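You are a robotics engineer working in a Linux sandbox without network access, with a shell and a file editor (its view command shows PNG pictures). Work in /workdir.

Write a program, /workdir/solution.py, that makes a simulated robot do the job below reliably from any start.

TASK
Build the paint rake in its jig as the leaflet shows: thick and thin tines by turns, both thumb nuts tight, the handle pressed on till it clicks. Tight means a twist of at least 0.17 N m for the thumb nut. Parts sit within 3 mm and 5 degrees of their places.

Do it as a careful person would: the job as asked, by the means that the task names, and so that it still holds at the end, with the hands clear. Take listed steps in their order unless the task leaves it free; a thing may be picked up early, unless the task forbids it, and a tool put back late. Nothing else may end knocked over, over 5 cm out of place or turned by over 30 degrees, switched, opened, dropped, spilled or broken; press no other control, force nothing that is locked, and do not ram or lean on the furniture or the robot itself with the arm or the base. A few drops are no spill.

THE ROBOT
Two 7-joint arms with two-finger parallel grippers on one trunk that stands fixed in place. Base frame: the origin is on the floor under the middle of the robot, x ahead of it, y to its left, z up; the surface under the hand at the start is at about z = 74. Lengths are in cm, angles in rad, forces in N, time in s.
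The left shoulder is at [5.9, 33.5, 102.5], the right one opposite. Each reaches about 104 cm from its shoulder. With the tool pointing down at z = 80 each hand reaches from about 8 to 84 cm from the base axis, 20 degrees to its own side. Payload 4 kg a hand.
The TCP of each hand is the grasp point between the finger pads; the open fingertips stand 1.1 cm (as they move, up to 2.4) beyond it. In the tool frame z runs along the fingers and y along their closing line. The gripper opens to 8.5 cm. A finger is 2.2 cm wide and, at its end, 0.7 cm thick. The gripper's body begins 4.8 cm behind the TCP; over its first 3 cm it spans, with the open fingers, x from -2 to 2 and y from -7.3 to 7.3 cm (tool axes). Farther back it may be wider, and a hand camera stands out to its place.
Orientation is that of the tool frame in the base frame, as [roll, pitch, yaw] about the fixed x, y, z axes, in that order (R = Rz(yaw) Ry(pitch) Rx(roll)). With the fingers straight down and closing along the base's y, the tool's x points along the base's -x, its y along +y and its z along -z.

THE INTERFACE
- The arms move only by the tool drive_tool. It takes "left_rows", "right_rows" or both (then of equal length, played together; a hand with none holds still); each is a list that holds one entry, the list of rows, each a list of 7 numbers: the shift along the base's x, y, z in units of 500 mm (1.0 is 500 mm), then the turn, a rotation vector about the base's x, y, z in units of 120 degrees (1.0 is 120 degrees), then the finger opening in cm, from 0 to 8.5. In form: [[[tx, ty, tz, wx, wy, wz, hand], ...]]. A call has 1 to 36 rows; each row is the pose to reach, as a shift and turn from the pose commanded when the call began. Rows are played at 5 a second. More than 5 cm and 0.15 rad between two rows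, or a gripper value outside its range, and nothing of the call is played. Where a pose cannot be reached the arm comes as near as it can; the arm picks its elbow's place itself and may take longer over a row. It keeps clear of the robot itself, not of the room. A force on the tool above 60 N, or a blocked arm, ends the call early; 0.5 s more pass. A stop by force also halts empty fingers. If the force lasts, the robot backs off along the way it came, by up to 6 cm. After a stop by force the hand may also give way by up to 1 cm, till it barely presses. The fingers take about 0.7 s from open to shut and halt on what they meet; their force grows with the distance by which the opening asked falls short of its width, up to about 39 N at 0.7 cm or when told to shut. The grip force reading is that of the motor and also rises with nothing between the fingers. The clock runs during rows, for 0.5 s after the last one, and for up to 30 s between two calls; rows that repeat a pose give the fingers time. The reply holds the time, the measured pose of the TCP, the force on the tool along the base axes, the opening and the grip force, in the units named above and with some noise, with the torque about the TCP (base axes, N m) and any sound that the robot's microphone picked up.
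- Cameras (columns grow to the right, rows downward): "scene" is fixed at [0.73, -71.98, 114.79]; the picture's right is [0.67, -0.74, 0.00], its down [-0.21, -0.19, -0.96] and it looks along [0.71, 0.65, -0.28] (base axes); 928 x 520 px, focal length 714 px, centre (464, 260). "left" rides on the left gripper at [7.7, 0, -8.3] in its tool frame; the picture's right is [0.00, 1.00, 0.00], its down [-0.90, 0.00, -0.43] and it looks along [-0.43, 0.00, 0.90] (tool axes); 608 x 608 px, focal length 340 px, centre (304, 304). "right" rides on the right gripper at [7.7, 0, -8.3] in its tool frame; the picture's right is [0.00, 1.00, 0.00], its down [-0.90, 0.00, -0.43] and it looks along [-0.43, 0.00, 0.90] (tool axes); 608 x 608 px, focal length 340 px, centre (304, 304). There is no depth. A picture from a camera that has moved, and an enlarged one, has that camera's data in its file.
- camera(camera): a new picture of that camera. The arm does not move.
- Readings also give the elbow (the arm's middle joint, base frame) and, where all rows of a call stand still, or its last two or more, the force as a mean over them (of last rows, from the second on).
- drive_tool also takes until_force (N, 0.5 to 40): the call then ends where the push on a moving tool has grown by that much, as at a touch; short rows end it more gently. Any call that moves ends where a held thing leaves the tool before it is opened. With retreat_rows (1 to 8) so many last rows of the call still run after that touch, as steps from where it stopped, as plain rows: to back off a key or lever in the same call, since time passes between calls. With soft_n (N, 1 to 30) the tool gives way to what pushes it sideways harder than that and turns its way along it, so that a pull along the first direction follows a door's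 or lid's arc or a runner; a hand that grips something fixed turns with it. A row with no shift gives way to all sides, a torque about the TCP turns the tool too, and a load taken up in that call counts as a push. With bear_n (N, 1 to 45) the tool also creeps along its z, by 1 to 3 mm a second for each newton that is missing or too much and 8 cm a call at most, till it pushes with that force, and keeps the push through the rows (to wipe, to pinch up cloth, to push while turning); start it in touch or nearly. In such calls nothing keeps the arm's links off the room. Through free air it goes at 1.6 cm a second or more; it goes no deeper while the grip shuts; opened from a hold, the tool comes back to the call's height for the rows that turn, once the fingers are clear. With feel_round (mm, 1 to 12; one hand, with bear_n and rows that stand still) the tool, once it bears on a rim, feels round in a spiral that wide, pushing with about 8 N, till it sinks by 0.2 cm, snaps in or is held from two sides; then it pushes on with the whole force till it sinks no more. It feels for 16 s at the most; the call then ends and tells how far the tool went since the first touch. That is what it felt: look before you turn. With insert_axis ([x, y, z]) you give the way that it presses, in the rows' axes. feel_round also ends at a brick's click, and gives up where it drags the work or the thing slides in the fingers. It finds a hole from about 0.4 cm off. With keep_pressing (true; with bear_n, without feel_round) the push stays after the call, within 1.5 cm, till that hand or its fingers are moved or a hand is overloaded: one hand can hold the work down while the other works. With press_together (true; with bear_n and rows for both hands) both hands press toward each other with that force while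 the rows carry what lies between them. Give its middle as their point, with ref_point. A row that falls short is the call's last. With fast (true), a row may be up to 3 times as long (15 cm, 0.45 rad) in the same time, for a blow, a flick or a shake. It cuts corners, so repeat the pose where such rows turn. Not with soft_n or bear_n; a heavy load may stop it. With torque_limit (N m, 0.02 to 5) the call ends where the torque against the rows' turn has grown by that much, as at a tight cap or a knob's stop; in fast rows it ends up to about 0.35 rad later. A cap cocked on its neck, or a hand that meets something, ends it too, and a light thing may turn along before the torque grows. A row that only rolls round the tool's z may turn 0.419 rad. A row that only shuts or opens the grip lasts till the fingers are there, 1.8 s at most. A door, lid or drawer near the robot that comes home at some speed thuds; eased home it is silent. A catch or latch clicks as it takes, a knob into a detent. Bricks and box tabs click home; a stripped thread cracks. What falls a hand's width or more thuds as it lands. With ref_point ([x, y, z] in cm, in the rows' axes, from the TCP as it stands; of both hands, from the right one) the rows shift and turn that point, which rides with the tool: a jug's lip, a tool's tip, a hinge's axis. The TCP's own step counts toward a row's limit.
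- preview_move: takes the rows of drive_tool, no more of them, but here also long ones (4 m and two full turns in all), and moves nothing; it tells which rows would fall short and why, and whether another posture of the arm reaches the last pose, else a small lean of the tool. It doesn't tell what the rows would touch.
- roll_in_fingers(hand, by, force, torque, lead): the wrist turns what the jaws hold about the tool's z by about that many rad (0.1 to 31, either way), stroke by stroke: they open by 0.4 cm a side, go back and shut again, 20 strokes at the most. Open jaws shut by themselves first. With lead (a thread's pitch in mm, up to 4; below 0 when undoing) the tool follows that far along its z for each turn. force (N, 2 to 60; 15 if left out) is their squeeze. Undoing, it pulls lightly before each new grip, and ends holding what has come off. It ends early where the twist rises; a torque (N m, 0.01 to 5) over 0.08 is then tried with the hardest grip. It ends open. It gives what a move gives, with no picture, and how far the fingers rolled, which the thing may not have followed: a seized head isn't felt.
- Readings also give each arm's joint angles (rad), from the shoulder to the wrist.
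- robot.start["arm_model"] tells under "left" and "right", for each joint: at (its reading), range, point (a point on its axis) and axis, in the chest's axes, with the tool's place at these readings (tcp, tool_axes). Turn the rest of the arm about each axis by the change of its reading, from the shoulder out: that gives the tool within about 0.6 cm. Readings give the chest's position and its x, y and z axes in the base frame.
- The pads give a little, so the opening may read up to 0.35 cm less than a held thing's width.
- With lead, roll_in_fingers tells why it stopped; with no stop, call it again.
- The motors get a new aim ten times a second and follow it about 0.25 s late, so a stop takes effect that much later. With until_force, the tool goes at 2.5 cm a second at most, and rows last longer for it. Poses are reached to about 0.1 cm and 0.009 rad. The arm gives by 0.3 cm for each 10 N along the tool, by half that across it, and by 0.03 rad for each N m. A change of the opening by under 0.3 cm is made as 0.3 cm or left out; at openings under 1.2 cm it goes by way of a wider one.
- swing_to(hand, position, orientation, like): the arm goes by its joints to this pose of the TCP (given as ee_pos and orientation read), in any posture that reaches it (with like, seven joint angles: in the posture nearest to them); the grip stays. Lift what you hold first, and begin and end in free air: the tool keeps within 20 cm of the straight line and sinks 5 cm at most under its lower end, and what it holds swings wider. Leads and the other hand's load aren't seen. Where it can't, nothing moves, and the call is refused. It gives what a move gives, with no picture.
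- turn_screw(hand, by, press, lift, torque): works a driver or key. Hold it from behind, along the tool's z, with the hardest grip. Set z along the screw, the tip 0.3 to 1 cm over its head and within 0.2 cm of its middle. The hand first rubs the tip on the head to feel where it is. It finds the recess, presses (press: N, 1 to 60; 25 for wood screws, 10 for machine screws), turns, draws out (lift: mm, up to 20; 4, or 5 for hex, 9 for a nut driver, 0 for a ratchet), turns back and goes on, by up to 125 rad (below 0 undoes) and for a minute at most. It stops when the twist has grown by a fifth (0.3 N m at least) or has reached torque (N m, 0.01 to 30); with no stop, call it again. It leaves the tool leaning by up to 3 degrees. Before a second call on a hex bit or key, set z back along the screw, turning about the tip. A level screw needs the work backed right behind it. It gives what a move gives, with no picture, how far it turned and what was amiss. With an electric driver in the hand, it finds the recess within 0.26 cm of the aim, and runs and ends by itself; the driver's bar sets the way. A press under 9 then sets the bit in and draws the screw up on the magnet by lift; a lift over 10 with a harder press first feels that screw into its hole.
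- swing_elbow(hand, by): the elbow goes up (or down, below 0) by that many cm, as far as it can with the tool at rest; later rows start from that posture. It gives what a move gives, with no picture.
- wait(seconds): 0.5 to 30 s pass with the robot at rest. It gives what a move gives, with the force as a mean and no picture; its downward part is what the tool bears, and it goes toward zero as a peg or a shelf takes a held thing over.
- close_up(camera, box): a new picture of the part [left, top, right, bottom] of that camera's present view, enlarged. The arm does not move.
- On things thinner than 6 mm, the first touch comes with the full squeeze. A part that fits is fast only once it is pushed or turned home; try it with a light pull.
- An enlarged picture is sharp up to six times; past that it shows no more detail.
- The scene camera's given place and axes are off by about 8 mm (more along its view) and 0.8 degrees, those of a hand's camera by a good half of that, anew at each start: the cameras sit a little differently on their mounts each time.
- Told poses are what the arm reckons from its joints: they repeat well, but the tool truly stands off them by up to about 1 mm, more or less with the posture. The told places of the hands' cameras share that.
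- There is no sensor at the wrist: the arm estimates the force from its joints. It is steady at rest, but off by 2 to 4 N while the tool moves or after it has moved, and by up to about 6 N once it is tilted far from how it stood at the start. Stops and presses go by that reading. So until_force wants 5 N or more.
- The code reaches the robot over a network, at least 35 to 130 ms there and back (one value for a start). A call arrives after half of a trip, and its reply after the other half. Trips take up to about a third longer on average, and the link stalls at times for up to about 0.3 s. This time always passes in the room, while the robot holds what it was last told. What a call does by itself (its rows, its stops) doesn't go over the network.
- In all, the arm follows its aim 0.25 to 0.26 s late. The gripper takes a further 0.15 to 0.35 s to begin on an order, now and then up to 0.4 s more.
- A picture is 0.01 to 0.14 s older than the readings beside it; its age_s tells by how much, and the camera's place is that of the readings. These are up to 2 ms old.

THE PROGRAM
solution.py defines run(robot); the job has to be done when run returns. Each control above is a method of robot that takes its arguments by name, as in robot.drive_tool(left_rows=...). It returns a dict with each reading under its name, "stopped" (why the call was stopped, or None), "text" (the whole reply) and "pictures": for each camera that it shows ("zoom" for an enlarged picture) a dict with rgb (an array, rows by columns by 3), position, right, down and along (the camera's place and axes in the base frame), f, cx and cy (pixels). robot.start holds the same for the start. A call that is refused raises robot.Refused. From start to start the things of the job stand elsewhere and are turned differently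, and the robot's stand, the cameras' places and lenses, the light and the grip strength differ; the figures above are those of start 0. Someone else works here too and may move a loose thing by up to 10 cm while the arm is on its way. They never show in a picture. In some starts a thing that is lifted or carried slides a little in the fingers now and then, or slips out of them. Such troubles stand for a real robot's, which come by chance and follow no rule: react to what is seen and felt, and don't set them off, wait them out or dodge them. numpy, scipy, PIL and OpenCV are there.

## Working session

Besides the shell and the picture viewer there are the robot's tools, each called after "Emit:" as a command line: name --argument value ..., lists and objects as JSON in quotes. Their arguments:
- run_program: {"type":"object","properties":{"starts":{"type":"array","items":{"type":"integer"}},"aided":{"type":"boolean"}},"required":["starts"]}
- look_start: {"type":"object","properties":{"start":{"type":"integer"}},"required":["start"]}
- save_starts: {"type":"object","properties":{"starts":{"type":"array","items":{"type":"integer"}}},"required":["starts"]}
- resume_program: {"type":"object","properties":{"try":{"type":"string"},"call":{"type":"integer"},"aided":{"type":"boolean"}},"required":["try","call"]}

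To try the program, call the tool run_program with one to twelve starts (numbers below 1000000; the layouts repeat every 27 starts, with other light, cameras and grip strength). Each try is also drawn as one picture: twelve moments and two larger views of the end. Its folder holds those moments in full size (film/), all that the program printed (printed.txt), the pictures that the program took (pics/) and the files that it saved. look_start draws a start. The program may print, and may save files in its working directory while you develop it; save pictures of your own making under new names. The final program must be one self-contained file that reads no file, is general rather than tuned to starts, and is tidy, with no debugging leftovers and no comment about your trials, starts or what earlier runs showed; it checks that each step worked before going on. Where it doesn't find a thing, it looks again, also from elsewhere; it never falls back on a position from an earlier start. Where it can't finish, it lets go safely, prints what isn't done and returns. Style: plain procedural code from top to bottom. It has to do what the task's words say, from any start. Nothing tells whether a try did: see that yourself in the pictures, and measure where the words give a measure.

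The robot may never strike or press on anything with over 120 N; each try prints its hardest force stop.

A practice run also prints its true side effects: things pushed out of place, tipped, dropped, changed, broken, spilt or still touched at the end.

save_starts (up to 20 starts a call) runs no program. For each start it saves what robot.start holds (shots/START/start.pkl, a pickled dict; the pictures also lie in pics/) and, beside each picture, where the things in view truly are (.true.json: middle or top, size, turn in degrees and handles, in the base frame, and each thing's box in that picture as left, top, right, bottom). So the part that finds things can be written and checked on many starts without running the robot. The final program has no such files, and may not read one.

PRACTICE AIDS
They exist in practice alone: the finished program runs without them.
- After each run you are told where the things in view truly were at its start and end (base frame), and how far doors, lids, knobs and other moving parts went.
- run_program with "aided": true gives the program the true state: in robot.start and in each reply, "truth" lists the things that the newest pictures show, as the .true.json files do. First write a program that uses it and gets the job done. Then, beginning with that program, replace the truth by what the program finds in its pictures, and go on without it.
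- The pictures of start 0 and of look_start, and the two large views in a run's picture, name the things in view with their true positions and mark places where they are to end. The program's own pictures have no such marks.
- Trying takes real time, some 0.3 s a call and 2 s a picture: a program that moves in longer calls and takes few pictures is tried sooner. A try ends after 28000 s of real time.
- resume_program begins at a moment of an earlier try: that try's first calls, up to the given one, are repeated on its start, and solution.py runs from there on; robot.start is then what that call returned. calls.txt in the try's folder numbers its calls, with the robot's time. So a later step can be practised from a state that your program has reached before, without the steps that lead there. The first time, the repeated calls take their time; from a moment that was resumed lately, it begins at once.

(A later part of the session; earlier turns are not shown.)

```bash
cd /workdir; cat src/00_head.py src/10_motion.py src/20_camera.py
```

```text
"""Build the paint rake in its jig: spine, thick tines, thin tines, clamp bar, thumb nuts, handle."""

from itertools import product

import cv2
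import numpy as np
from scipy import ndimage
from scipy.optimize import least_squares
from scipy.spatial.transform import Rotation


# ---------------------------------------------------------------- small helpers

UP = np.array([0.0, 0.0, 1.0])
HANDS = ("left", "right")
SIDE = {"left": 1, "right": -1}
OTHER = {"left": "right", "right": "left"}
NAMES = {"jig": "jig", "spine": "spine", "thick": "thick tine", "thin": "thin tine", "clamp": "clamp bar",
         "nut": "thumb nut", "handle": "handle"}


class Trouble(Exception):
    """A step could not be finished."""


class Mishap(Exception):
    """One go at a step failed; the step is begun again."""


def unit(v):
    v = np.asarray(v, float)
    return v / np.linalg.norm(v, axis=-1, keepdims=True)


def flat(v):
    return np.array([v[0], v[1], 0.0])


def at_height(p, z):
    return np.array([p[0], p[1], z])


def heading(angle):
    return np.array([np.cos(angle), np.sin(angle), 0.0])


def bearing(v):
    return np.arctan2(v[1], v[0])


def wrap(angle):
    return (angle + np.pi) % (2 * np.pi) - np.pi


def turn(vector):
    return Rotation.from_rotvec(vector).as_matrix()


def turn_between(r_from, r_to):
    return Rotation.from_matrix(r_to @ r_from.T).as_rotvec()


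def swing(a, b):
    """The shortest turn that takes the unit vector a to b, as a rotation vector."""
    axis = np.cross(a, b)
    size = np.linalg.norm(axis)
    return axis / size * np.arctan2(size, np.dot(a, b)) if size > 1e-9 else np.zeros(3)


def angle_between(a, b):
    return np.arccos(np.clip(np.dot(a, b), -1, 1))


def frame(x, z):
    """Right-handed axes with the given z and with x as near to the given one as may be."""
    z = unit(z)
    y = unit(np.cross(z, x))
    return np.column_stack([np.cross(y, z), y, z])


def pointing(yaw, z=-UP):
    """Tool axes: straight down with the camera's side toward yaw, then leant to point along z."""
    return turn(swing(-UP, unit(z))) @ frame(heading(yaw), -UP)


def leaning(toward, angle):
    """The direction that leans from straight down toward a bearing."""
    return heading(toward) * np.sin(angle) - UP * np.cos(angle)


# ---------------------------------------------------------------- the arms

UPPER_ARM, FOREARM = 42.1, 31.4
WRIST_LENGTH = 31.0     # from the TCP back to the wrist's middle
ARM_REACH = 72.0        # from the shoulder to the wrist, with a margin
ARM_FOLD = 29.0         # the same with the elbow bent as far as it goes
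TWIST_LIMIT = 2.85      # of the last joint, with a margin

robot = None
now = {}                # the newest readings
asked = {}              # the opening that each hand was last told
shoulder = {}
things = []             # all that is known on the table
mounted = {}            # the parts that are in the jig, by kind and place along it
held = {}               # for a hand that holds something: the thing, and its place and axes in the tool frame


def take_readings(readings):
    now.update({name: value for name, value in readings.items() if name != "pictures"})
    for hand, (thing, grip_p, grip_r) in held.items():
        p, r = tool(hand)
        thing.update(p=p + r @ grip_p, r=r @ grip_r)


def call(control, **arguments):
    try:
        reply = getattr(robot, control)(**arguments)
    except robot.Refused as refusal:
        raise Mishap("a call was refused: %s" % refusal)
    take_readings(reply)
    if control!='camera' and control!='close_up': trace(control,arguments,reply) #D
    for hand in list(held):
        if "left the tool" in (reply["stopped"] or "") or opening(hand) < 0.2:
            raise Mishap("the %s slipped out of the fingers" % NAMES[held.pop(hand)[0]["kind"]])
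    return reply


def tool(hand):
    return np.array(now[hand + "_ee_pos"], float), Rotation.from_euler("xyz", now[hand + "_orientation"]).as_matrix()


def opening(hand):
    return now[hand + "_opening"]


def force(hand):
    return np.array(now[hand + "_ft_force"], float)


def fingertips(gap):
    """How far the fingertips stand beyond the TCP at this opening."""
    return np.interp(gap, [0, 1.2, 2.5, 4, 6, 7.5, 8.5], [2.4, 2.39, 2.33, 2.17, 1.83, 1.43, 1.1])


def stretch(hand, p, r):
    return np.linalg.norm(p - WRIST_LENGTH * r[:, 2] - shoulder[hand])


def twist(hand, p, r):
    """The tool's roll, counted from the posture in which the last joint is at mid-range."""
    arm = p - WRIST_LENGTH * r[:, 2] - shoulder[hand]
    across = np.cross(UP, arm)
    neutral = frame(np.cross(r[:, 2], across), r[:, 2])
    return np.arctan2(-r[:, 0] @ neutral[:, 1], r[:, 0] @ neutral[:, 0])


def wrist_bend(hand, p, r):
    """How far the tool is bent down from the forearm's line, with the elbow up. Past zero the wrist may flip."""
    arm = p - WRIST_LENGTH * r[:, 2] - shoulder[hand]
    length = np.linalg.norm(arm)
    dip = np.arccos(np.clip((length ** 2 + FOREARM ** 2 - UPPER_ARM ** 2) / (2 * length * FOREARM), -1, 1))
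    return r[:, 2] @ turn(unit(np.cross(UP, arm)) * (dip + np.pi / 2)) @ arm / length


def reachable(hand, p, r):
    return (ARM_FOLD < stretch(hand, p, r) < ARM_REACH and abs(twist(hand, p, r)) < TWIST_LIMIT
            and wrist_bend(hand, p, r) > 0.15)


def row(shift, rotation, gap):
    return [*(np.asarray(shift) / 50), *(np.asarray(rotation) / np.radians(120)), float(gap)]


def drive(hand, shift=(0, 0, 0), rotation=(0, 0, 0), step=3.0, rest=0, **options):
    """One straight move from the pose last commanded, in rows of at most step cm."""
    shift, rotation = np.array(shift, float), np.array(rotation, float)
    n = min(int(max(np.linalg.norm(shift) / step, np.linalg.norm(rotation) / 0.12)) + 1, 36 - rest)
    rows = [row(shift * k, rotation * k, asked[hand]) for k in np.minimum(np.arange(1, n + rest + 1) / n, 1)]
    return call("drive_tool", **{hand + "_rows": [rows]}, **options)


def set_fingers(hand, gap):
    asked[hand] = gap
    drive(hand)
    for _ in range(4):
        before = opening(hand)
        if abs(before - gap) < 0.2:
            break
        drive(hand)
        if abs(opening(hand) - before) < 0.05:
            break
    return opening(hand)


def path_between(hand, p0, r0, p, r, step):
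    """Poses on a straight line to (p, r), rolling the way that keeps the last joint in range."""
    start = twist(hand, p0, r0)
    if np.allclose(r0, tool(hand)[1], atol=0.05):
        joints = now[hand + "_joint angles"]
        last, flipped = -SIDE[hand] * joints[6], abs(joints[4]) > 2
        start = last if flipped else last + wrap(start - last)
    lean = swing(r0[:, 2], r[:, 2])
    roll = -turn_between(turn(lean) @ r0, r) @ r[:, 2]
    if np.linalg.norm(lean) > 0.05 or abs(roll) > 0.3:
        twists = [twist(hand, p0 + (p - p0) * k, turn(lean * k) @ r0 @ turn(-UP * roll * k))
                  for k in np.linspace(0, 1, 21)]
        roll -= 2 * np.pi * np.round((start + wrap(np.diff(twists)).sum()) / (2 * np.pi))
    n = int(max(np.linalg.norm(p - p0) / step, (np.linalg.norm(lean) + abs(roll)) / 0.14)) + 1
    return [(p0 + (p - p0) * k, turn(lean * k) @ r0 @ turn(-UP * roll * k)) for k in np.arange(1, n + 1) / n]


def go(hand, p, r=None, gap=None):
    """Move the tool straight to a pose, gently if it holds something; tells whether it got there."""
    p = np.asarray(p, float)
    r = tool(hand)[1] if r is None else r
    if gap is not None:
        asked[hand] = gap
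    poses = [tool(hand)] + path_between(hand, *tool(hand), p, r, 2.0 if hand in held else 4.0)
    for first in range(0, len(poses) - 1, 20):
        p0, r0 = poses[first]
        rows = [row(pk - p0, turn_between(r0, rk), asked[hand]) for pk, rk in poses[first + 1:first + 21]]
        if call("drive_tool", **{hand + "_rows": [rows]})["stopped"]:
            return False
    p1, r1 = tool(hand)
    return np.linalg.norm(p1 - p) < 0.6 and np.linalg.norm(turn_between(r1, r)) < 0.05


def settle(hand, p, r, points=((0, 0, 0),), within=0.05, tries=8):
    """Nudge the tool till the given points of its frame are where the pose (p, r) has them."""
    points = np.array(points, float)
    for k in range(tries):
        p1, r1 = tool(hand)
        miss = np.linalg.norm(((p1 - p) + points @ (r1 - r).T) * [1, 1, 0.4], axis=1).max()
        if miss < within * (1 + 0.08 * k):
            return
        rotation = turn_between(r1, r)
        middle = points.mean(axis=0)
        gain = 1.0 if miss > 0.2 else 0.7
        drive(hand, gain * (p + r @ middle - p1 - turn(rotation) @ r1 @ middle), gain * rotation)


# ---------------------------------------------------------------- the hand cameras

CAMERA_PLACE = np.array([7.7, 0.0, -8.3])       # in the tool frame
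PICTURE = 608
mount = {hand: np.zeros(6) for hand in HANDS}   # shift and turn of each camera from where it is said to be
told_mount = {}                                 # each camera's told place and axes on the tool, and their bias
table = {"z": 74.0, "front": 0.0, "left": 99.0}  # its height, its near edge, and how far left the hands may go
table_tint = {}                                 # the table's colour as each camera sees it


def gripper_boxes(gap):
    """The gripper's shape in the tool frame, as rows of [low corner, high corner]."""
    tip, half = fingertips(gap), gap / 2
    finger = [((-1.1, half, tip - 3.8), (1.1, half + 0.75, tip)),
              ((-1.1, half + 0.7, tip - 3.8), (1.1, half + 1.5, tip - 0.9)),
              ((-1.4, half, tip - 6.5), (1.4, half + 3.1, tip - 3.3)),
              ((-2.0, half + 0.3, -9.0), (2.0, 6.4 + gap / 9, tip - 5.6))]
    mirrored = [((lo[0], -hi[1], lo[2]), (hi[0], -lo[1], hi[2])) for lo, hi in finger]
    body = [((-2.0, -4.5, -9.0), (2.0, 4.5, -4.8)), ((-3.8, -4.5, -15.0), (3.8, 4.5, -7.0))]
    return np.array(finger + mirrored + body)


def aim_view(view, offset):
    """Set a view's place and axes from the told ones and the camera's offset on its mount."""
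    view["at"] = view["told_at"] + view["told_axes"] @ offset[:3]
    view["axes"] = view["told_axes"] @ turn(offset[3:])
    return view


def as_view(hand, shot):
    """A picture with its camera's pose. That pose is newer than the arm's last readings, so it replaces them."""
    told_axes = Rotation.from_matrix(np.column_stack([shot["right"], shot["down"], shot["along"]])).as_matrix()
    view = {"hand": hand, "rgb": shot["rgb"], "f": shot["f"], "middle": np.array([shot["cx"], shot["cy"]]) - 0.5,
            "told_at": np.array(shot["position"], float), "told_axes": told_axes}
    if hand in told_mount:
        place, axes, bias = told_mount[hand]
        view["told_at"] -= bias
        r = view["told_axes"] @ axes.T
        take_readings({hand + "_ee_pos": view["told_at"] - r @ place,
                       hand + "_orientation": Rotation.from_matrix(r).as_euler("xyz")})
    view.update(tool=tool(hand), gap=opening(hand), moving=[hand_body(*tool(OTHER[hand]), opening(OTHER[hand]))])
    if hand in held:
        view["moving"].append(dict(held[hand][0]))
    return aim_view(view, mount[hand])


def tie_to_tool(hand, views):
    """Split the told camera places into a place on the tool and a level bias, and take the bias off."""
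    terms = np.vstack([np.hstack([view["tool"][1], np.eye(3)[:, :2]]) for view in views])
    offsets = np.concatenate([view["told_at"] - view["tool"][0] for view in views])
    solved = np.linalg.lstsq(terms, offsets, rcond=None)[0]
    axes = Rotation.from_matrix([view["tool"][1].T @ view["told_axes"] for view in views]).mean().as_matrix()
    told_mount[hand] = solved[:3], axes, flat(solved[3:])
    for view in views:
        view["told_at"] -= flat(solved[3:])
        aim_view(view, mount[hand])


def picture(hand):
    return as_view(hand, call("camera", camera=hand)["pictures"][hand])


def enlarged(hand, points, margin=1.0):
    """A picture of the part of the view that holds these points."""
    p, r = tool(hand)
    place, axes, _ = told_mount[hand]
    view = aim_view({"told_at": p + r @ place, "told_axes": r @ axes, "middle": PICTURE / 2,
                     "f": robot.start["pictures"][hand]["f"]}, mount[hand])
    points = np.atleast_2d(points)
    depth = np.maximum(depth_of(view, points), 3)
    uv = np.clip(project(view, points), 0, PICTURE)
    half = int(max(np.ptp(uv, axis=0).max() / 2 + margin * view["f"] / depth.min(), PICTURE / 12 + 1))
    if half > 0.42 * PICTURE:
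        return picture(hand)
    u, v = np.clip((uv.min(axis=0) + uv.max(axis=0)) / 2, half, PICTURE - half).astype(int).tolist()
    reply = call("close_up", camera=hand, box=[u - half, v - half, u + half, v + half])
    return as_view(hand, reply["pictures"]["zoom"])


def depth_of(view, points):
    return (points - view["at"]) @ view["axes"][:, 2]


def project(view, points):
    q = (points - view["at"]) @ view["axes"]
    return q[..., :2] / np.maximum(q[..., 2:], 0.5) * view["f"] + view["middle"]


def rays(view, uv):
    flat_uv = (uv - view["middle"]) / view["f"]
    return unit(np.concatenate([flat_uv, np.ones_like(flat_uv[..., :1])], axis=-1) @ view["axes"].T)


def in_sight(view, points, margin=0.1):
    """Which points lie inside the picture and are not hidden by the gripper."""
    uv = project(view, points)
    seen = (depth_of(view, points) > 3) & (uv > 3).all(axis=-1) & (uv < PICTURE - 4).all(axis=-1)
    p, r = view["tool"]
    eye = (view["at"] - p) @ r
    line = ((points - view["at"]) @ r).astype(np.float32) + 1e-6
    for low, high in gripper_boxes(view["gap"]):
        a, b = (low - margin - eye) / line, (high + margin - eye) / line
        enter, leave = np.minimum(a, b).max(axis=-1), np.maximum(a, b).min(axis=-1)
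        seen &= (enter > leave) | (enter > 1) | (leave < 0)
    return seen


def sample(view, uv, sigma=0.7):
    """The picture's colours, blurred by sigma, at a grid of pixel places."""
    uv = np.clip(uv, 0, PICTURE - 1).astype(np.float32)
    left, top = np.maximum(uv.min(axis=(0, 1)) - 4 * sigma, 0).astype(int)
    right, bottom = (uv.max(axis=(0, 1)) + 4 * sigma + 2).astype(int)
    piece = cv2.GaussianBlur(view["rgb"][top:bottom, left:right].astype(np.float32), (0, 0), sigma)
    return cv2.remap(piece, uv - np.float32([left, top]), None, cv2.INTER_LINEAR, borderMode=cv2.BORDER_REPLICATE)


def level_grid(middle, half, step):
    ticks = np.arange(-half, half + 1) * step
    x, y = np.meshgrid(ticks, ticks)
    return np.dstack([x, y, np.zeros_like(x)]) + middle


def viewpoint(hand, target, distance, yaw, z=-UP, slant=0.25):
    """A tool pose that has the target at that distance from the camera, slant rad off the tool's axis."""
    sight = np.array([-np.sin(slant), 0, np.cos(slant)])
    outward = bearing(target - shoulder[hand])
    for lean in np.arange(0, 0.9, 0.05):
        r = turn(swing(-UP, leaning(outward, lean))) @ pointing(yaw, z)
        p = target - r @ (CAMERA_PLACE + distance * sight)
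        if stretch(hand, p, r) < ARM_REACH - 3:
            break
    return p, r


def match_patch(view, template, point, reach, least):
    """Where in the view a level patch round the point looks like the template, or None."""
    step = 0.07
    area = sample(view, project(view, level_grid(point, len(template) // 2 + reach, step)))
    score = cv2.matchTemplate(area, template, cv2.TM_CCOEFF_NORMED)
    v, u = np.unravel_index(score.argmax(), score.shape)
    if score[v, u] < least or min(u, v) == 0 or max(u, v) == 2 * reach:
        return None
    q = score[v - 1:v + 2, u - 1:u + 2].astype(float)
    slope = np.array([q[1, 2] - q[1, 0], q[2, 1] - q[0, 1]]) / 2
    mixed = (q[2, 2] + q[0, 0] - q[0, 2] - q[2, 0]) / 4
    curve = np.array([[q[1, 2] + q[1, 0] - 2 * q[1, 1], mixed], [mixed, q[2, 1] + q[0, 1] - 2 * q[1, 1]]])
    if np.linalg.eigvalsh(curve)[1] > -0.003:
        return None
    shift = np.array([u, v]) - reach - np.linalg.solve(curve, slope)
    return project(view, point + np.append(shift * step, 0))


def landmarks(views, middle):
    """Corners and spots near table height, each with the view that shows it."""
    grid = level_grid(middle, 300, 0.1)
    marks = []
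    for view in views[::2]:
        grey = cv2.GaussianBlur(sample(view, project(view, grid)).mean(axis=2), (0, 0), 1.2)
        mask = cv2.erode(in_sight(view, grid).astype(np.uint8), np.ones((21, 21)))
        corners = cv2.goodFeaturesToTrack(grey, 70, 0.01, 12, mask=mask, blockSize=9)
        for u, v in [] if corners is None else corners[:, 0].astype(int):
            if all(np.linalg.norm(grid[v, u] - point) > 1 for point, _ in marks):
                marks.append((grid[v, u], view))
    return marks


def calibrate(hand, views, middle):
    """Find how the camera sits on its mount from landmarks seen in several views; gives the landmarks."""
    marks = landmarks(views, middle)
    offset = mount[hand].copy()
    for reach, least in ((22, 0.85), (6, 0.93), (3, 0.95)):
        uv, weight = np.zeros((len(marks), len(views), 2)), np.zeros((len(marks), len(views)))
        seen = [in_sight(view, np.array([point for point, _ in marks]), 0.4) for view in views]
        for i, (point, source) in enumerate(marks):
            template = sample(source, project(source, level_grid(point, 11, 0.07)))
            for k, view in enumerate(views):
                found = match_patch(view, template, point, reach, least) if seen[k][i] else None
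                if found is not None:
                    uv[i, k], weight[i, k] = found, 1
        good = weight.sum(axis=1) >= 3
        log('  cal',hand,len(views),'marks',len(marks),'good',good.sum(),'obs',weight[good].sum()) #D
        if good.sum() < 10:
            return None
        uv, weight, marks = uv[good], weight[good], [mark for mark, keep in zip(marks, good) if keep]

        def misses(trial):
            eyes = np.array([aim_view(view, trial)["at"] for view in views])
            lines = np.stack([rays(view, uv[:, k]) for k, view in enumerate(views)], axis=1)
            across = (np.eye(3) - lines[..., :, None] * lines[..., None, :]) * weight[..., None, None]
            points = np.linalg.solve(across.sum(axis=1), (across @ eyes[..., None]).sum(axis=1))[..., 0]
            return np.cross(points[:, None] - eyes, lines), points

        for scale in (0.2, 0.05, 0.03):
            offset = least_squares(lambda trial: misses(trial)[0][weight > 0].ravel(), offset, loss="cauchy",
                                   f_scale=scale, x_scale=[1, 1, 1, 0.02, 0.02, 0.02]).x
            miss, points = misses(offset)
            miss = np.linalg.norm(miss, axis=2)
            weight = (weight > 0) / (1 + (miss / (3 * scale)) ** 2)
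        marks = [(point, source) for point, (_, source) in zip(points, marks)]
    log('  cal',hand,offset[:3],np.degrees(offset[3:]),'miss',np.percentile(miss[weight>0],[50,90]).round(3).tolist(),'z',np.percentile(points[:,2],[10,25,50,75])) #D
    if np.median(miss[weight > 0]) > 0.08:
        return None
    mount[hand] = offset
    return points
```

```bash
cd /workdir; cat src/22_shapes.py src/23_fit.py
```

```text
# ---------------------------------------------------------------- the shapes of the parts
# A shape is a table of edge points (place, tangent, the two faces' normals, smooth or sharp)
# and a list of solids (low corner, high corner, round or square), both in the part's own frame.

def block(low, high):
    low, high, axes = np.array(low, float), np.array(high, float), np.eye(3)
    edges = []
    for i, j, k in ((0, 1, 2), (1, 2, 0), (2, 0, 1)):
        n = int(2.5 * np.sqrt(high[i] - low[i]) + (high[i] - low[i]) / 3) + 1
        for along in low[i] + (np.arange(n) + 0.5) / n * (high[i] - low[i]):
            for a, side_j in ((low[j], -1), (high[j], 1)):
                for b, side_k in ((low[k], -1), (high[k], 1)):
                    point = along * axes[i] + a * axes[j] + b * axes[k]
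                    edges.append([*point, *axes[i], *(side_j * axes[j]), *(side_k * axes[k]), 0])
    return {"edges": np.array(edges), "solids": [(low, high, False)]}


def rim(x, radius, z, first, second, smooth=False):
    """Edge points of a level circle between two faces, whose normals are given as (outward, upward)."""
    edges = []
    for out in map(heading, np.linspace(0, 2 * np.pi, int(18 + 16 * radius), endpoint=False)):
        edges.append([*([x, 0, z] + radius * out), *np.cross(UP, out),
                      *(first[0] * out + first[1] * UP), *(second[0] * out + second[1] * UP), smooth])
    return edges


def hole(x, radius, z, facing):
    return {"edges": np.array(rim(x, radius, z, (0, facing), (0, facing))), "solids": []}


def lathe(x, profile):
    """A turned shape about an upright axis; the profile lists (radius, z) from the bottom up."""
    profile = np.array(profile, float)
    slopes = unit(np.diff(profile, axis=0))
    normals = np.vstack([(0, -1), slopes[:, ::-1] * [1, -1], (0, 1)])
    edges, solids = [], []
    for (radius, z), below, above in zip(profile, normals, normals[1:]):
        edges += rim(x, radius, z, below, above, smooth=below[0] * above[0] != 0)
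    for start, end, slope, normal in zip(profile, profile[1:], slopes, normals[1:]):
        radius, length = min(start[0], end[0]), end[1] - start[1]
        if length < 0.3:
            continue
        solids.append((np.array([x - radius, -radius, start[1]]), np.array([x + radius, radius, end[1]]), True))
        n = int(length / 0.3) + 1
        for radius, z in start + np.outer((np.arange(n) + 0.5) / n, end - start):
            for angle in np.arange(36) * np.pi / 18:
                out, before, after = heading(angle), heading(angle - np.pi / 36), heading(angle + np.pi / 36)
                edges.append([*([x, 0, z] + radius * out), *(slope[0] * out + slope[1] * UP),
                              *(normal[0] * before + normal[1] * UP), *(normal[0] * after + normal[1] * UP), 1])
    return {"edges": np.array(edges), "solids": solids}


def joined(*pieces):
    return {"edges": np.vstack([piece["edges"] for piece in pieces if len(piece["edges"])]),
            "solids": [solid for piece in pieces for solid in piece["solids"]]}


def jig_post(end):
    def piece(low, high):
        return block(*np.sort(np.array([low, high]) * [end, 1, 1], axis=0))

    def wall(low, high):
        edges = piece(low, high)["edges"]
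        return {"edges": edges[edges[:, 2] == POCKET_TOP], "solids": piece(low, high)["solids"]}

    return joined(piece((9.27, -2.18, 1.1), (12.72, 2.18, POCKET_FLOOR)),
                  wall((9.7, 1.55, POCKET_FLOOR), (11.88, 2.2, POCKET_TOP)),
                  wall((9.7, -2.2, POCKET_FLOOR), (11.88, -1.55, POCKET_TOP)),
                  wall((12.08, -2.2, POCKET_FLOOR), (12.72, 2.2, POCKET_TOP)))


def tine(radius):
    return lathe(0, [(0.09, -4.0), (radius, -3.1), (radius, 0), (0.62, 0), (0.62, 0.93), (0.565, 1.0)])


CORNERS = np.array(list(np.ndindex(2, 2, 2)))
POCKET_FLOOR, POCKET_TOP = 5.8, 6.6
STUDS = (-10.2, 10.2)
HOLES = {"thick": (-7.2, -2.4, 2.4, 7.2), "thin": (-4.8, 0.0, 4.8)}
BORE = {"thick": 0.385, "thin": 0.23}
SHAPES = {
    "jig": joined(block((-13.48, -3.96, 0.1), (13.48, 3.96, 1.1)), jig_post(1), jig_post(-1)),
    "spine": joined(block((-11.78, -1.29, 0), (11.78, 1.29, 1.4)),
                    *[lathe(x, [(0.28, 1.4), (0.28, 4.4), (0.205, 4.5)]) for x in STUDS],
                    *[hole(x, BORE[kind], z, facing) for kind in HOLES for x in HOLES[kind]
                      for z, facing in ((0, -1), (1.4, 1))]),
    "thick": tine(0.358),
    "thin": tine(0.204),
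    "clamp": joined(block((-11.77, -1.28, 0.02), (11.77, 1.28, 0.99)),
                    lathe(0, [(0.39, 1.0), (0.39, 2.29), (0.28, 2.4)]),
                    *[hole(x, 0.39, z, facing) for x in STUDS for z, facing in ((0, -1), (1.0, 1))]),
    "nut": joined(lathe(0, [(1.158, 0), (1.235, 0.085), (1.235, 1.115), (1.158, 1.2)]),
                  hole(0, 0.333, 0, -1), hole(0, 0.333, 1.2, 1)),
    "handle": joined(lathe(0, [(1.38, 0), (1.38, 1.7), (1.05, 2.65), (1.33, 4.3), (1.33, 7.1), (0.97, 7.8)]),
                     hole(0, 0.55, 0, -1)),
    "board": block((-13, -10, 0), (13, 10, 0.9)),
    "rack": joined(block((-11, -8.5, 0), (11, 8.5, 0.9)), dict(block((-9.4, -5, 0.9), (9.4, 5, 5.1)), edges=[])),
    "leaflet": block((-21.5, 0, 0), (21.5, 8, 28.2)),
}


def part(kind, p, r):
    return {"kind": kind, "p": np.array(p, float), "r": r, "score": 0.0}


def slid_by(thing, shift):
    return dict(thing, p=thing["p"] + shift)


def place_of(thing, points):
    """Points of a thing's own frame, in the base frame."""
    return thing["p"] + np.asarray(points, float) @ thing["r"].T


def own(thing, points):
    return (points - thing["p"]) @ thing["r"]


# ---------------------------------------------------------------- fitting a shape to pictures

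FREE = (3, 3, 3, 0.5, 0.5, 0.5)                 # how far a pose may be off: along and about three axes
ON_TABLE = (3, 3, 0.1, 0.003, 0.003, 0.5)


def hidden_by(thing, eye, points):
    """Which points the thing hides from the eye."""
    eye, lines = own(thing, eye), (points - eye) @ thing["r"] + 1e-9
    hidden = np.zeros(len(points), bool)
    for low, high, is_round in SHAPES[thing["kind"]]["solids"]:
        a, b = (low + 0.02 - eye) / lines, (high - 0.02 - eye) / lines
        enter, leave = np.minimum(a, b).max(axis=1), np.maximum(a, b).min(axis=1)
        if is_round:
            offset, run = (eye - (low + high) / 2)[:2], lines[:, :2]
            length = (run ** 2).sum(axis=1)
            nearest = -run @ offset / length
            chord = nearest ** 2 - (offset @ offset - ((high[0] - low[0]) / 2 - 0.02) ** 2) / length
            half = np.sign(chord) * np.sqrt(abs(chord))
            enter, leave = np.maximum(enter, nearest - half), np.minimum(leave, nearest + half)
        hidden |= (enter < leave) & (enter < 1) & (leave > 0)
    return hidden


def visible_edges(thing, view, others):
    """The thing's edge points that the view shows, and their tangents."""
    edges = SHAPES[thing["kind"]]["edges"]
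    sight = own(thing, view["at"]) - edges[:, :3]
    first, second = (sight * edges[:, 6:9]).sum(axis=1) > 0, (sight * edges[:, 9:12]).sum(axis=1) > 0
    edges = edges[np.where(edges[:, 12] > 0, first != second, first | second)]
    points, tangents = place_of(thing, edges[:, :3]), edges[:, 3:6] @ thing["r"].T
    seen = in_sight(view, points, 0.05) & (abs((unit(points - view["at"]) * tangents).sum(axis=1)) < 0.97)
    for other in [thing, *others, *view["moving"]] if seen.any() else []:
        seen &= ~hidden_by(other, view["at"], points)
    return points[seen], tangents[seen]


def edge_profiles(thing, view, others, reach):
    """For each visible edge point: how it moves with the pose, and the picture's edges across it (cm)."""
    points, tangents = visible_edges(thing, view, others)
    if len(points) < 4:
        return None
    normals = unit(np.cross(tangents, points - view["at"]))
    uv = project(view, points)
    along = unit(project(view, points + 0.01 * tangents) - uv)
    across = along[:, ::-1] * [1, -1]
    scale = ((project(view, points + 0.01 * normals) - uv) * across).sum(axis=1) / 0.01
    pixel = 1 / np.median(abs(scale))
    step = max(reach, 4 * pixel) / 12
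    offsets = np.arange(-14, 15) * step
    line = uv[:, None] + (scale[:, None] * offsets)[..., None] * across[:, None]
    sigma = float(np.clip(np.round(1.4 * step / pixel) / 2, 0.7, 2.5))
    lines = np.vstack([line + shift * sigma * along[:, None] for shift in (-2, 0, 2)])
    colour = np.mean(np.split(sample(view, lines, sigma), 3), axis=0)
    change = (colour[:, 2:] - colour[:, :-2]) / (colour.mean(axis=1, keepdims=True) + 20)
    grey = change.mean(axis=2, keepdims=True)
    strength = np.sqrt(grey[..., 0] ** 2 + 2 * ((change - grey) ** 2).sum(axis=2)) * max(sigma, 1.2) * pixel / step
    before, here, after = strength[:, :-2], strength[:, 1:-1], strength[:, 2:]
    peak = (here > before) & (here >= after)
    places = offsets[2:-2] + step * np.where(peak, (after - before) / (2 * (2 * here - before - after) + 1e-9), 0)
    rival = ndimage.maximum_filter1d(here, 2 * int(max(4 * pixel / step, 4)) + 1, axis=1)
    return (np.hstack([normals, np.cross(points - thing["p"], normals)]), places,
            peak * here ** 2 / (here ** 2 + 0.05 ** 2 + (0.3 * rival) ** 2), np.full(len(points), 0.012 + 0.4 * pixel))


def best_leap(motion, places, strength, stiffness, axes, reach):
    """Of many trial changes of the pose, the one that brings most edge points near an edge."""
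    extent = (motion ** 2).mean(axis=0).reshape(2, 3).sum(axis=1).repeat(3) * [1, 1, 1, 8, 8, 8]
    spread = np.linalg.inv(stiffness + np.diag(extent) / (0.45 * reach) ** 2)
    nearness = np.zeros((len(motion), 31), np.float32)
    point, peak = np.nonzero(strength * (abs(places) < 1.2 * reach))
    nearness[point, np.round(places[point, peak] / (0.1 * reach)).astype(int) + 15] = strength[point, peak]
    nearness = cv2.GaussianBlur(nearness, (9, 1), 1.5)
    directions = np.kron(np.eye(2), axes).T
    batches = [np.random.default_rng(0).normal(size=(200, 6)) @ np.linalg.cholesky(spread).T]
    batches += [np.outer(np.linspace(-3, 3, 25), d / np.sqrt(d @ np.linalg.solve(spread, d))) for d in directions] * 2
    change = np.zeros(6)
    for batch in batches:
        trials = np.vstack([change, change + batch])
        tick = np.round(trials @ motion.T / (0.1 * reach)).clip(-15, 15).astype(int) + 15
        gain, strain = nearness[np.arange(len(motion)), tick].sum(axis=1), (trials @ stiffness * trials).sum(axis=1)
        change = trials[(gain - strain / 4).argmax()]
    return change


def fit(thing, views, reach, slack=FREE, axes=np.eye(3), others=()):
    """The thing moved so that its edges lie on those in the views, with the share that do as its score.

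    Edges are sought within reach cm; slack says how far the pose may be off along and about the axes."""
    start, thing = thing, dict(thing)
    stiffness = np.kron(np.eye(2), axes) @ np.diag(np.array(slack, float) ** -2) @ np.kron(np.eye(2), axes.T)
    for reach in [r for r in (reach, reach / 2, reach / 4) if r > 0.15] + [0.12, 0.1]:
        found = [f for f in (edge_profiles(thing, view, others, reach) for view in views) if f]
        if not found:
            return dict(start, score=0.0)
        motion, places, strength, noise = (np.concatenate(column) for column in zip(*found))
        so_far = np.concatenate([thing["p"] - start["p"], turn_between(start["r"], thing["r"])])
        change = best_leap(motion, places, strength, stiffness, thing["r"], reach) if reach > 0.15 else np.zeros(6)
        each = np.arange(len(places))
        for width in reach * np.array([0.4, 0.4, 0.3, 0.3, 0.2, 0.2]):
            spread = np.hypot(width, noise)
            appeal = strength / (1 + ((places - (motion @ change)[:, None]) / spread[:, None]) ** 2) ** 2
            best = appeal.argmax(axis=1)
            weight = appeal[each, best] / spread ** 2 / 4
            change = np.linalg.solve(motion.T * weight @ motion + stiffness,
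                                     motion.T * weight @ places[each, best] - stiffness @ so_far)
        thing.update(p=thing["p"] + change[:3], r=turn(change[3:]) @ thing["r"])
    close = abs(places - (motion @ change)[:, None]) < 2 * noise[:, None] + 0.01
    return dict(thing, score=(strength * close).max(axis=1).sum() / (len(places) + 5))
```

```bash
cd /workdir; cat src/24_search.py src/30_clear.py
```

```text
# ---------------------------------------------------------------- finding things by colour and outline

# The bounds of each kind's colour against the table's: log red/green, log green/blue, log brightness.
COLOURS = {
    "jig": ((-9, -0.9, -9), (-0.27, -0.15, 0.3)),
    "board": ((-0.09, -0.02, 0.13), (0.05, 0.3, 9)),
    "rack": ((-0.09, -0.02, 0.13), (0.07, 0.4, 9)),
    "leaflet": ((-0.3, -0.35, 0.1), (-0.1, -0.1, 9)),
    "spine": ((0.045, 0.05, -0.9), (0.35, 0.6, 9)),
    "clamp": ((-0.07, -9, -9), (9, -0.5, 9)),
    "handle": ((0.1, -0.03, -1.2), (0.6, 0.7, 0.05)),
    "nut": ((-0.32, -0.37, -9), (0.08, 0.25, -0.3)),
    "thick": ((-0.15, 0.28, -1.3), (0.3, 9, 9)),
    "thin": ((-0.3, -0.35, -0.7), (-0.06, -0.02, 9)),
}
# How each kind may show from above, the usual way first: length, width, and heights over the table.
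ANY_HEIGHT = (0.5, 1.5, 2.7, 4.1, 5.6, 6.8, 8.0, 9.4, 10.8)
FOOTPRINTS = {
    "jig": [(27, 8, [1.0])],
    "board": [(26, 20, [0.9])],
    "rack": [(22, 17, [0.9])],
    "leaflet": [(42, 3, [1.0])],
    "spine": [(23.6, 2.4, [1.6]), (23.6, 2.4, ANY_HEIGHT[1:7])],
    "clamp": [(23.6, 2.4, [1.4]), (23.6, 2.4, ANY_HEIGHT[1:])],
    "handle": [(7.8, 2.6, [2.0]), (7.8, 2.6, ANY_HEIGHT[1:]), (2.4, 2.4, [7.5, 8.5, 17.0])],
    "nut": [(2.4, 2.4, [1.5]), (2.4, 2.4, ANY_HEIGHT[1:])],
    "thick": [(1.2, 1.2, [6.1, 8.2]), (4.6, 0.6, ANY_HEIGHT[:7])],
    "thin": [(1.2, 1.2, [6.1, 8.2]), (4.6, 0.4, ANY_HEIGHT[:7])],
}
STANDS = ("board", "rack", "jig")
BARS = ("spine", "clamp")
MIDDLE = {"spine": 0.7, "clamp": 0.5, "nut": 0.6, "handle": 3.9, "thick": -1.5, "thin": -1.5}
CELL = 0.25
POOR_FIT, GOOD_FIT, SURE_FIT = 0.4, 0.5, 0.7


def tint(colour):
    red, green, blue = np.moveaxis(np.log(colour + 4), -1, 0)
    return np.stack([red - green, green - blue, (red + green + blue) / 3], axis=-1)


def tint_picture(view):
    """The view's colours against the table's, with nan where the gripper is in the way."""
    if "tint" not in view:
        colours = tint(cv2.GaussianBlur(view["rgb"].astype(np.float32), (0, 0), 1.0)) - table_tint[view["hand"]]
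        pixels = np.dstack(np.meshgrid(*[np.arange(1.5, PICTURE, 4)] * 2))
        colours[~in_sight(view, view["at"] + 30 * rays(view, pixels)).repeat(4, axis=0).repeat(4, axis=1)] = np.nan
        bare = colours[np.hypot(colours[..., 0], colours[..., 1]) < 0.04]
        view["tint"] = (colours - [0, 0, np.median(bare[:, 2]) if len(bare) > 5000 else 0]).astype(np.float16)
    return view["tint"]


def top_view(views, grid, others):
    """The colours that most of the views see at the points of a level grid, looking past the other things."""
    height, layers = grid[0, 0, 2], np.empty((len(views), *grid.shape), np.float32)
    for view, layer in zip(views, layers):
        colours = tint_picture(view).astype(np.float32)
        for other in others + view["moving"][1:]:
            for low, high, _ in SHAPES[other["kind"]]["solids"]:
                box = place_of(other, low + CORNERS * (high - low))
                if box[:, 2].max() > height + 0.6 and depth_of(view, box).min() > 3:
                    box[:, 2] = np.maximum(box[:, 2], height)
                    cv2.fillConvexPoly(colours, cv2.convexHull(project(view, box).astype(np.int32)), (np.nan,) * 3)
        layer[:] = cv2.remap(colours, project(view, grid).astype(np.float32), None, cv2.INTER_NEAREST,
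                             borderValue=(np.nan,) * 3)
    layers.sort(axis=0)
    count = np.isfinite(layers).sum(axis=0, keepdims=True)
    upper, lower = np.take_along_axis(layers, count // 2, 0), np.take_along_axis(layers, (count - 1) // 2, 0)
    return np.nan_to_num(upper + lower)[0] / 2


def likeness(colours, kind):
    low, high = np.float32(COLOURS[kind])
    return np.clip(0.5 + np.minimum(colours - low, high - colours) / np.float32([0.05, 0.08, 0.2]), 0, 1).prod(axis=-1)


def ridges(colours, yaw):
    """From 0 to 1, how far each point of a top view differs in the same way from both sides of a line."""
    u, v = np.round(heading(yaw + np.pi / 2)[:2] / CELL).astype(int)
    both = (colours - np.roll(colours, (v, u), (0, 1))) * (colours - np.roll(colours, (-v, -u), (0, 1)))
    return np.sqrt(np.clip(both @ np.float32([1, 1, 0.1]) / 0.12 ** 2, 0, 1))


def colour_share(thing, views, others):
    """How much of the thing, as the views show it, has its kind's colour."""
    low, high, _ = SHAPES[thing["kind"]]["solids"][-1 if thing["kind"] in BORE else 0]
    points = place_of(thing, low + np.random.default_rng(0).uniform(0.2, 0.8, (40, 3)) * (high - low))
    shares = []
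    for view in views:
        seen = in_sight(view, points, 0.4)
        for other in others:
            seen &= ~hidden_by(other, view["at"], points)
        u, v = project(view, points[seen]).round().astype(int).T
        shares += list(likeness(tint_picture(view)[v, u], thing["kind"]))
    return np.nansum(shares) / (len(shares) + 5)


def spots_at(kind, colours, grid, length, width):
    """Where a top view has a patch of the kind's colour and of that size, as (score, place, bearing)."""
    like = likeness(colours, kind)
    border = 1.0 if length < 5 else 1.5
    offsets = level_grid(np.zeros(3), int((np.hypot(length, width) / 2 + 2 * border) / CELL), CELL)
    score, best_yaw = np.full(like.shape, -1, np.float32), np.zeros(like.shape)
    for yaw in np.arange(0, np.pi, min(1.2 / length, 0.16)) if length > width else [0.0]:
        u, v = abs(offsets @ heading(yaw)), abs(offsets @ heading(yaw + np.pi / 2))
        outside = np.maximum(u - length / 2, v - width / 2) if length > width else np.hypot(u, v) - width / 2
        inner, ring = outside < 0, (outside > 0.3) & (outside < 0.3 + border)
        match = cv2.filter2D(like * ridges(colours, yaw) if width < 1 else like, -1,
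                             inner / inner.sum() - ring / ring.sum(), borderType=cv2.BORDER_CONSTANT)
        best_yaw[match > score] = yaw
        score = np.maximum(score, match)
    peaks = (score == ndimage.maximum_filter(score, int(min(width, 6) / CELL) + 4)) & (score > 0.2)
    return list(zip(score[peaks], grid[peaks], best_yaw[peaks]))


def how_far(point):
    return min(np.linalg.norm(flat(point - shoulder[hand])) for hand in HANDS)


def spots(kind, views, middle, radius, others, footprint):
    """Places and bearings where the kind may be, the likeliest first. A high one needs something to rest on."""
    length, width, heights = footprint
    found, kept = [], []
    for height in heights:
        grid = level_grid(at_height(middle, table["z"] + height), int(radius / CELL), CELL)
        found += spots_at(kind, top_view(views, grid, others), grid, length, width)
    for _, point, yaw in sorted(found, key=lambda spot: -spot[0])[:80]:
        rests = point[2] < table["z"] + 3 or any(
            distance_to(other, point[None]) < (9 if kind == "handle" else length / 2 + 1.5) for other in others)
        apart = all(np.linalg.norm((point - other) * [1, 1, 0.6]) > max(1.0, length / 12) for other, _ in kept)
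        if rests and apart and how_far(point) < 101 and point[0] > table["front"] and point[1] < table["left"]:
            kept.append((point, yaw))
    return kept


def resting_poses(kind, point, yaw, footprint):
    """The ways in which a part with that footprint may rest at the point."""
    length, width, heights = footprint
    level = turn(UP * yaw)
    if kind in STANDS:
        return [part(kind, at_height(point, table["z"]), level)]
    if kind in BARS:
        pitches = (0, 0.3, -0.3) if len(heights) > 1 else [0]
        turns = [level @ turn([0, pitch, 0]) @ turn([roll, 0, 0])
                 for pitch in pitches for roll in (0, 1.57, -1.57, 1.9, -1.9, 2.4, -2.4, np.pi)]
    elif kind == "nut":
        turns = [level] + [turn(heading(k * np.pi / 3) * 0.7) for k in range(6)]
        turns += [turn(heading(k * np.pi / 4) * 1.57) for k in range(4)]
    elif length > width:
        rises = (0.13, 0.45, -0.2) if kind in BORE else (0, 0.4, -0.4)
        turns = [frame(UP, end * heading(yaw) + rise * UP) for rise in rises for end in (1, -1)]
    elif kind == "handle":
        return [part(kind, point - 7.6 * UP, level), part(kind, point + 0.2 * UP, turn([np.pi, 0, 0]))]
    else:
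        return [part(kind, point - UP, level)]
    return [part(kind, point - min(width / 8, 0.3) * UP - MIDDLE[kind] * r[:, 2], r) for r in turns]


def middle_of(thing):
    return place_of(thing, UP * MIDDLE.get(thing["kind"], 0))


def fits_well(thing, margin=0.0):
    """Whether a fit is to be believed. Bright steel mirrors what is round it, so its outline counts for less."""
    return thing["score"] > GOOD_FIT + margin - 0.09 * (thing["kind"] == "thin")


def could_rest(thing, others):
    """Whether a part in this pose neither floats nor reaches into the table or a stand, other than into a hole."""
    if thing["kind"] in BORE and thing["r"][2, 2] > 0.95:
        neck = place_of(thing, [(0, 0, -0.7)])
        return any(distance_to(other, neck) < 0 and abs(own(other, neck)[0, 0]) < 8.5
                   for other in others if other["kind"] in ("rack", "spine"))
    points = skin(thing)
    ground = np.full(len(points), table["z"])
    for stand in [other for other in others if other["kind"] in STANDS]:
        for low, high, _ in SHAPES[stand["kind"]]["solids"]:
            over = (abs(own(stand, points) - (low + high) / 2) < (high - low) / 2 - 0.4)[:, :2].all(axis=1)
            ground[over] = np.maximum(ground[over], stand["p"][2] + high[2])
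    return (ground - points[:, 2]).max() < 0.7 and clearance(thing, others) < 0.8


def best_fit(kind, views, point, yaw, footprint, others):
    """The part as it fits the views best near a spot. One that is far off, or a lying thin tine, is never sure."""
    slack = ON_TABLE if kind in STANDS else (3, 3, 0.3, 0.02, 0.02, 0.5) if footprint[0] < 2 else FREE
    views = [view for view in views if in_sight(view, point + level_grid(np.zeros(3), 1, footprint[0] / 3)).any()]
    views = sorted(views, key=lambda view: np.linalg.norm(view["at"] - point))[:10]
    reach = 2.4 if kind in STANDS else 0.6 if footprint[0] < 5 else 1.2
    fits = []
    for guess in resting_poses(kind, point, yaw, footprint):
        found = fit(guess, views, reach, slack, others=others)
        fits.append(found if kind in STANDS or could_rest(found, others) else dict(found, score=0.0))
        best = max(fits, key=lambda one: one["score"] - 0.06 * (kind in BARS and one["r"][2, 2] < -0.9))
        if len(fits) % {"nut": 1, "spine": 8, "clamp": 8}.get(kind, 2) == 0 and best["score"] > SURE_FIT + 0.04:
            break
    if best["score"]:
        best = fit(best, views, 0.5, slack, others=others)
    if DEBUG: print('   ',kind,point,round(yaw,2),np.array([f['score'] for f in fits]),round(best['score'],2),round(colour_share(best,views,others),2),middle_of(best)) #D
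    if how_far(point) > 80 or kind == "thin" and best["r"][2, 2] < 0.95:
        best["score"] = min(best["score"], SURE_FIT)
    return best if colour_share(best, views, others) > 0.35 else dict(best, score=0.0)


def is_known(thing, others):
    """Whether a like part among the others already takes this one's place."""
    like = list(BORE) if thing["kind"] in BORE else [thing["kind"]]
    return any(other["kind"] in like and distance_to(other, middle_of(thing)[None]) < 0.2 for other in others)


def search(kind, views, middle, radius, others, count=1):
    """Things of a kind that seem to be within the radius, the best fitting first; ends once count are sure."""
    found = []
    for footprint in FOOTPRINTS[kind]:
        for point, yaw in spots(kind, views, middle, radius, others, footprint)[:count + 5]:
            sure = [thing for thing in found if thing["score"] > SURE_FIT]
            if len(sure) < count and all(distance_to(thing, point[None]) > 0.3 for thing in sure):
                near = [other for other in others + sure if np.linalg.norm(other["p"] - point) < 40]
                thing = best_fit(kind, views, point, yaw, footprint, near)
                if thing["score"] > POOR_FIT and (kind in STANDS or not is_known(thing, others + sure)):
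                    found.append(thing)
        if sum(thing["score"] > SURE_FIT for thing in found) >= count:
            break
    return sorted(found, key=lambda thing: -thing["score"])


def find_leaflet(views):
    """The leaflet, which leans back from the long white line of its foot."""
    for point, yaw in spots("leaflet", views, np.array([75, 0, 0]), 45, [], FOOTPRINTS["leaflet"][0]):
        if abs(np.cos(yaw)) < 0.6:
            level = turn(UP * (yaw - np.pi))
            return [part("leaflet", at_height(point - 1.5 * level[:, 1], table["z"]), level @ turn([-0.3, 0, 0]))]
    return []
DEBUG=0 #D


# ---------------------------------------------------------------- moving clear of things

CAMERA_AND_WRIST = np.array([((3.8, -2.5, -13.0), (11.0, 2.5, -7.3)), ((-5.5, -5.5, -31.0), (5.5, 5.5, -15.0))])


def all_of(kind):
    return [thing for thing in things if thing["kind"] == kind]


def others_than(*some):
    """The things on the table, without the given ones and without what the hands hold."""
    some += tuple(thing for thing, _, _ in held.values())
    return [thing for thing in things if not any(thing is one for one in some)]


def is_loose(thing):
    return any(thing is other for other in others_than(*mounted.values()))


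def hand_body(p, r, gap):
    """A gripper with its camera and wrist, as a thing of its own."""
    gap = round(gap, 1)
    if gap not in SHAPES:
        SHAPES[gap] = joined(*[block(*box) for box in np.vstack([gripper_boxes(gap), CAMERA_AND_WRIST])])
    return part(gap, p, r)


def skin(thing):
    """Some points on a thing's surface, with all its corners."""
    shape = SHAPES[thing["kind"]]
    if "skin" not in shape:
        corners = [low + CORNERS * (high - low) for low, high, is_round in shape["solids"] if not is_round]
        shape["skin"] = np.vstack([shape["edges"][::len(shape["edges"]) // 250 + 1, :3]] + corners)
    return place_of(thing, shape["skin"])


def distance_to(thing, points):
    """The least distance from the points to the thing, below zero where one is inside."""
    points, least = own(thing, points), np.inf
    for low, high, is_round in SHAPES[thing["kind"]]["solids"]:
        out = abs(points - (low + high) / 2)
        if is_round:
            out[:, :2] = np.column_stack([np.hypot(out[:, 0], out[:, 1]), np.zeros(len(out))])
        out -= (high - low) / 2
        least = min(least, (np.linalg.norm(np.maximum(out, 0), axis=1) + np.minimum(out.max(axis=1), 0)).min())
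    return least


def clearance(body, obstacles, enough=1.0, floor=True):
    """How far a body keeps from the obstacles and, with floor, from the table and the wall, up to enough."""
    points = skin(body)
    least = min(enough, points[:, 2].min() - table["z"], table["left"] - points[:, 1].max()) if floor else enough
    for thing in obstacles:
        theirs = skin(thing)
        if least > 0 and (points.min(axis=0) < theirs.max(axis=0) + enough).all() and (
                theirs.min(axis=0) < points.max(axis=0) + enough).all():
            least = min(least, distance_to(thing, points), distance_to(body, theirs))
    return least


def bodies_at(hand, p, r, gap=None):
    """The gripper and what it holds, as they would be at a pose."""
    bodies = [hand_body(p, r, opening(hand) if gap is None else gap)]
    if hand in held:
        thing, grip_p, grip_r = held[hand]
        bodies.append(part(thing["kind"], p + r @ grip_p, r @ grip_r))
    return bodies


def room_at(hand, p, r, gap=None, enough=1.0):
    obstacles = others_than() + bodies_at(OTHER[hand], *tool(OTHER[hand]))
    return min(clearance(body, obstacles, enough) for body in bodies_at(hand, p, r, gap))


def raise_elbow(hand):
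    """Keep the elbow up, where it is clear of the walls."""
    p, r = tool(hand)
    along = unit(p - WRIST_LENGTH * r[:, 2] - shoulder[hand])
    out = np.array(now[hand + "_elbow"]) - shoulder[hand]
    out -= along * (out @ along)
    sunk = np.linalg.norm(out) * np.hypot(*along[:2]) - out[2]
    if sunk > 5:
        call("swing_elbow", hand=hand, by=float(sunk - 1))


def travel(hand, p, r, gap=None, margin=1.5):
    """Go to a pose by the lowest way that keeps clear of everything."""
    p0, r0 = tool(hand)
    at_ends = min(room_at(hand, p0, r0, gap, margin), room_at(hand, p, r, gap, margin))
    least_bend = min(wrist_bend(hand, p0, r0), wrist_bend(hand, p, r), 0.1) - 0.1
    ways = [[(p, r)]]
    for rise in (0, 2, 5, 9, 14):
        height = max(p0[2], p[2]) + rise
        for back in (0, 8, 16):
            ways.append([(at_height(q, height) - back * unit(flat(q - shoulder[hand])) * (q[0] > 55), s)
                         for q, s in ((p0, r0), (p, r))] + [(p, r)])
    for wanted, way in product((at_ends - 0.05, at_ends / 2 - 0.05), ways):
        poses = [pose for a, b in zip([(p0, r0)] + way, way) for pose in path_between(hand, *a, *b, 1.5)]
        if all(ARM_FOLD - 4 < stretch(hand, *pose) < ARM_REACH + 1 and wrist_bend(hand, *pose) > least_bend
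               and room_at(hand, *pose, gap, margin) >= wanted for pose in poses):
            break
    else:
        raise Mishap("no free way for the %s hand" % hand)
    for q, s in way:
        if np.linalg.norm(q - tool(hand)[0]) > 8:
            raise_elbow(hand)
        if not go(hand, q, s, gap):
            raise Mishap("the %s hand was stopped on its way" % hand)
```

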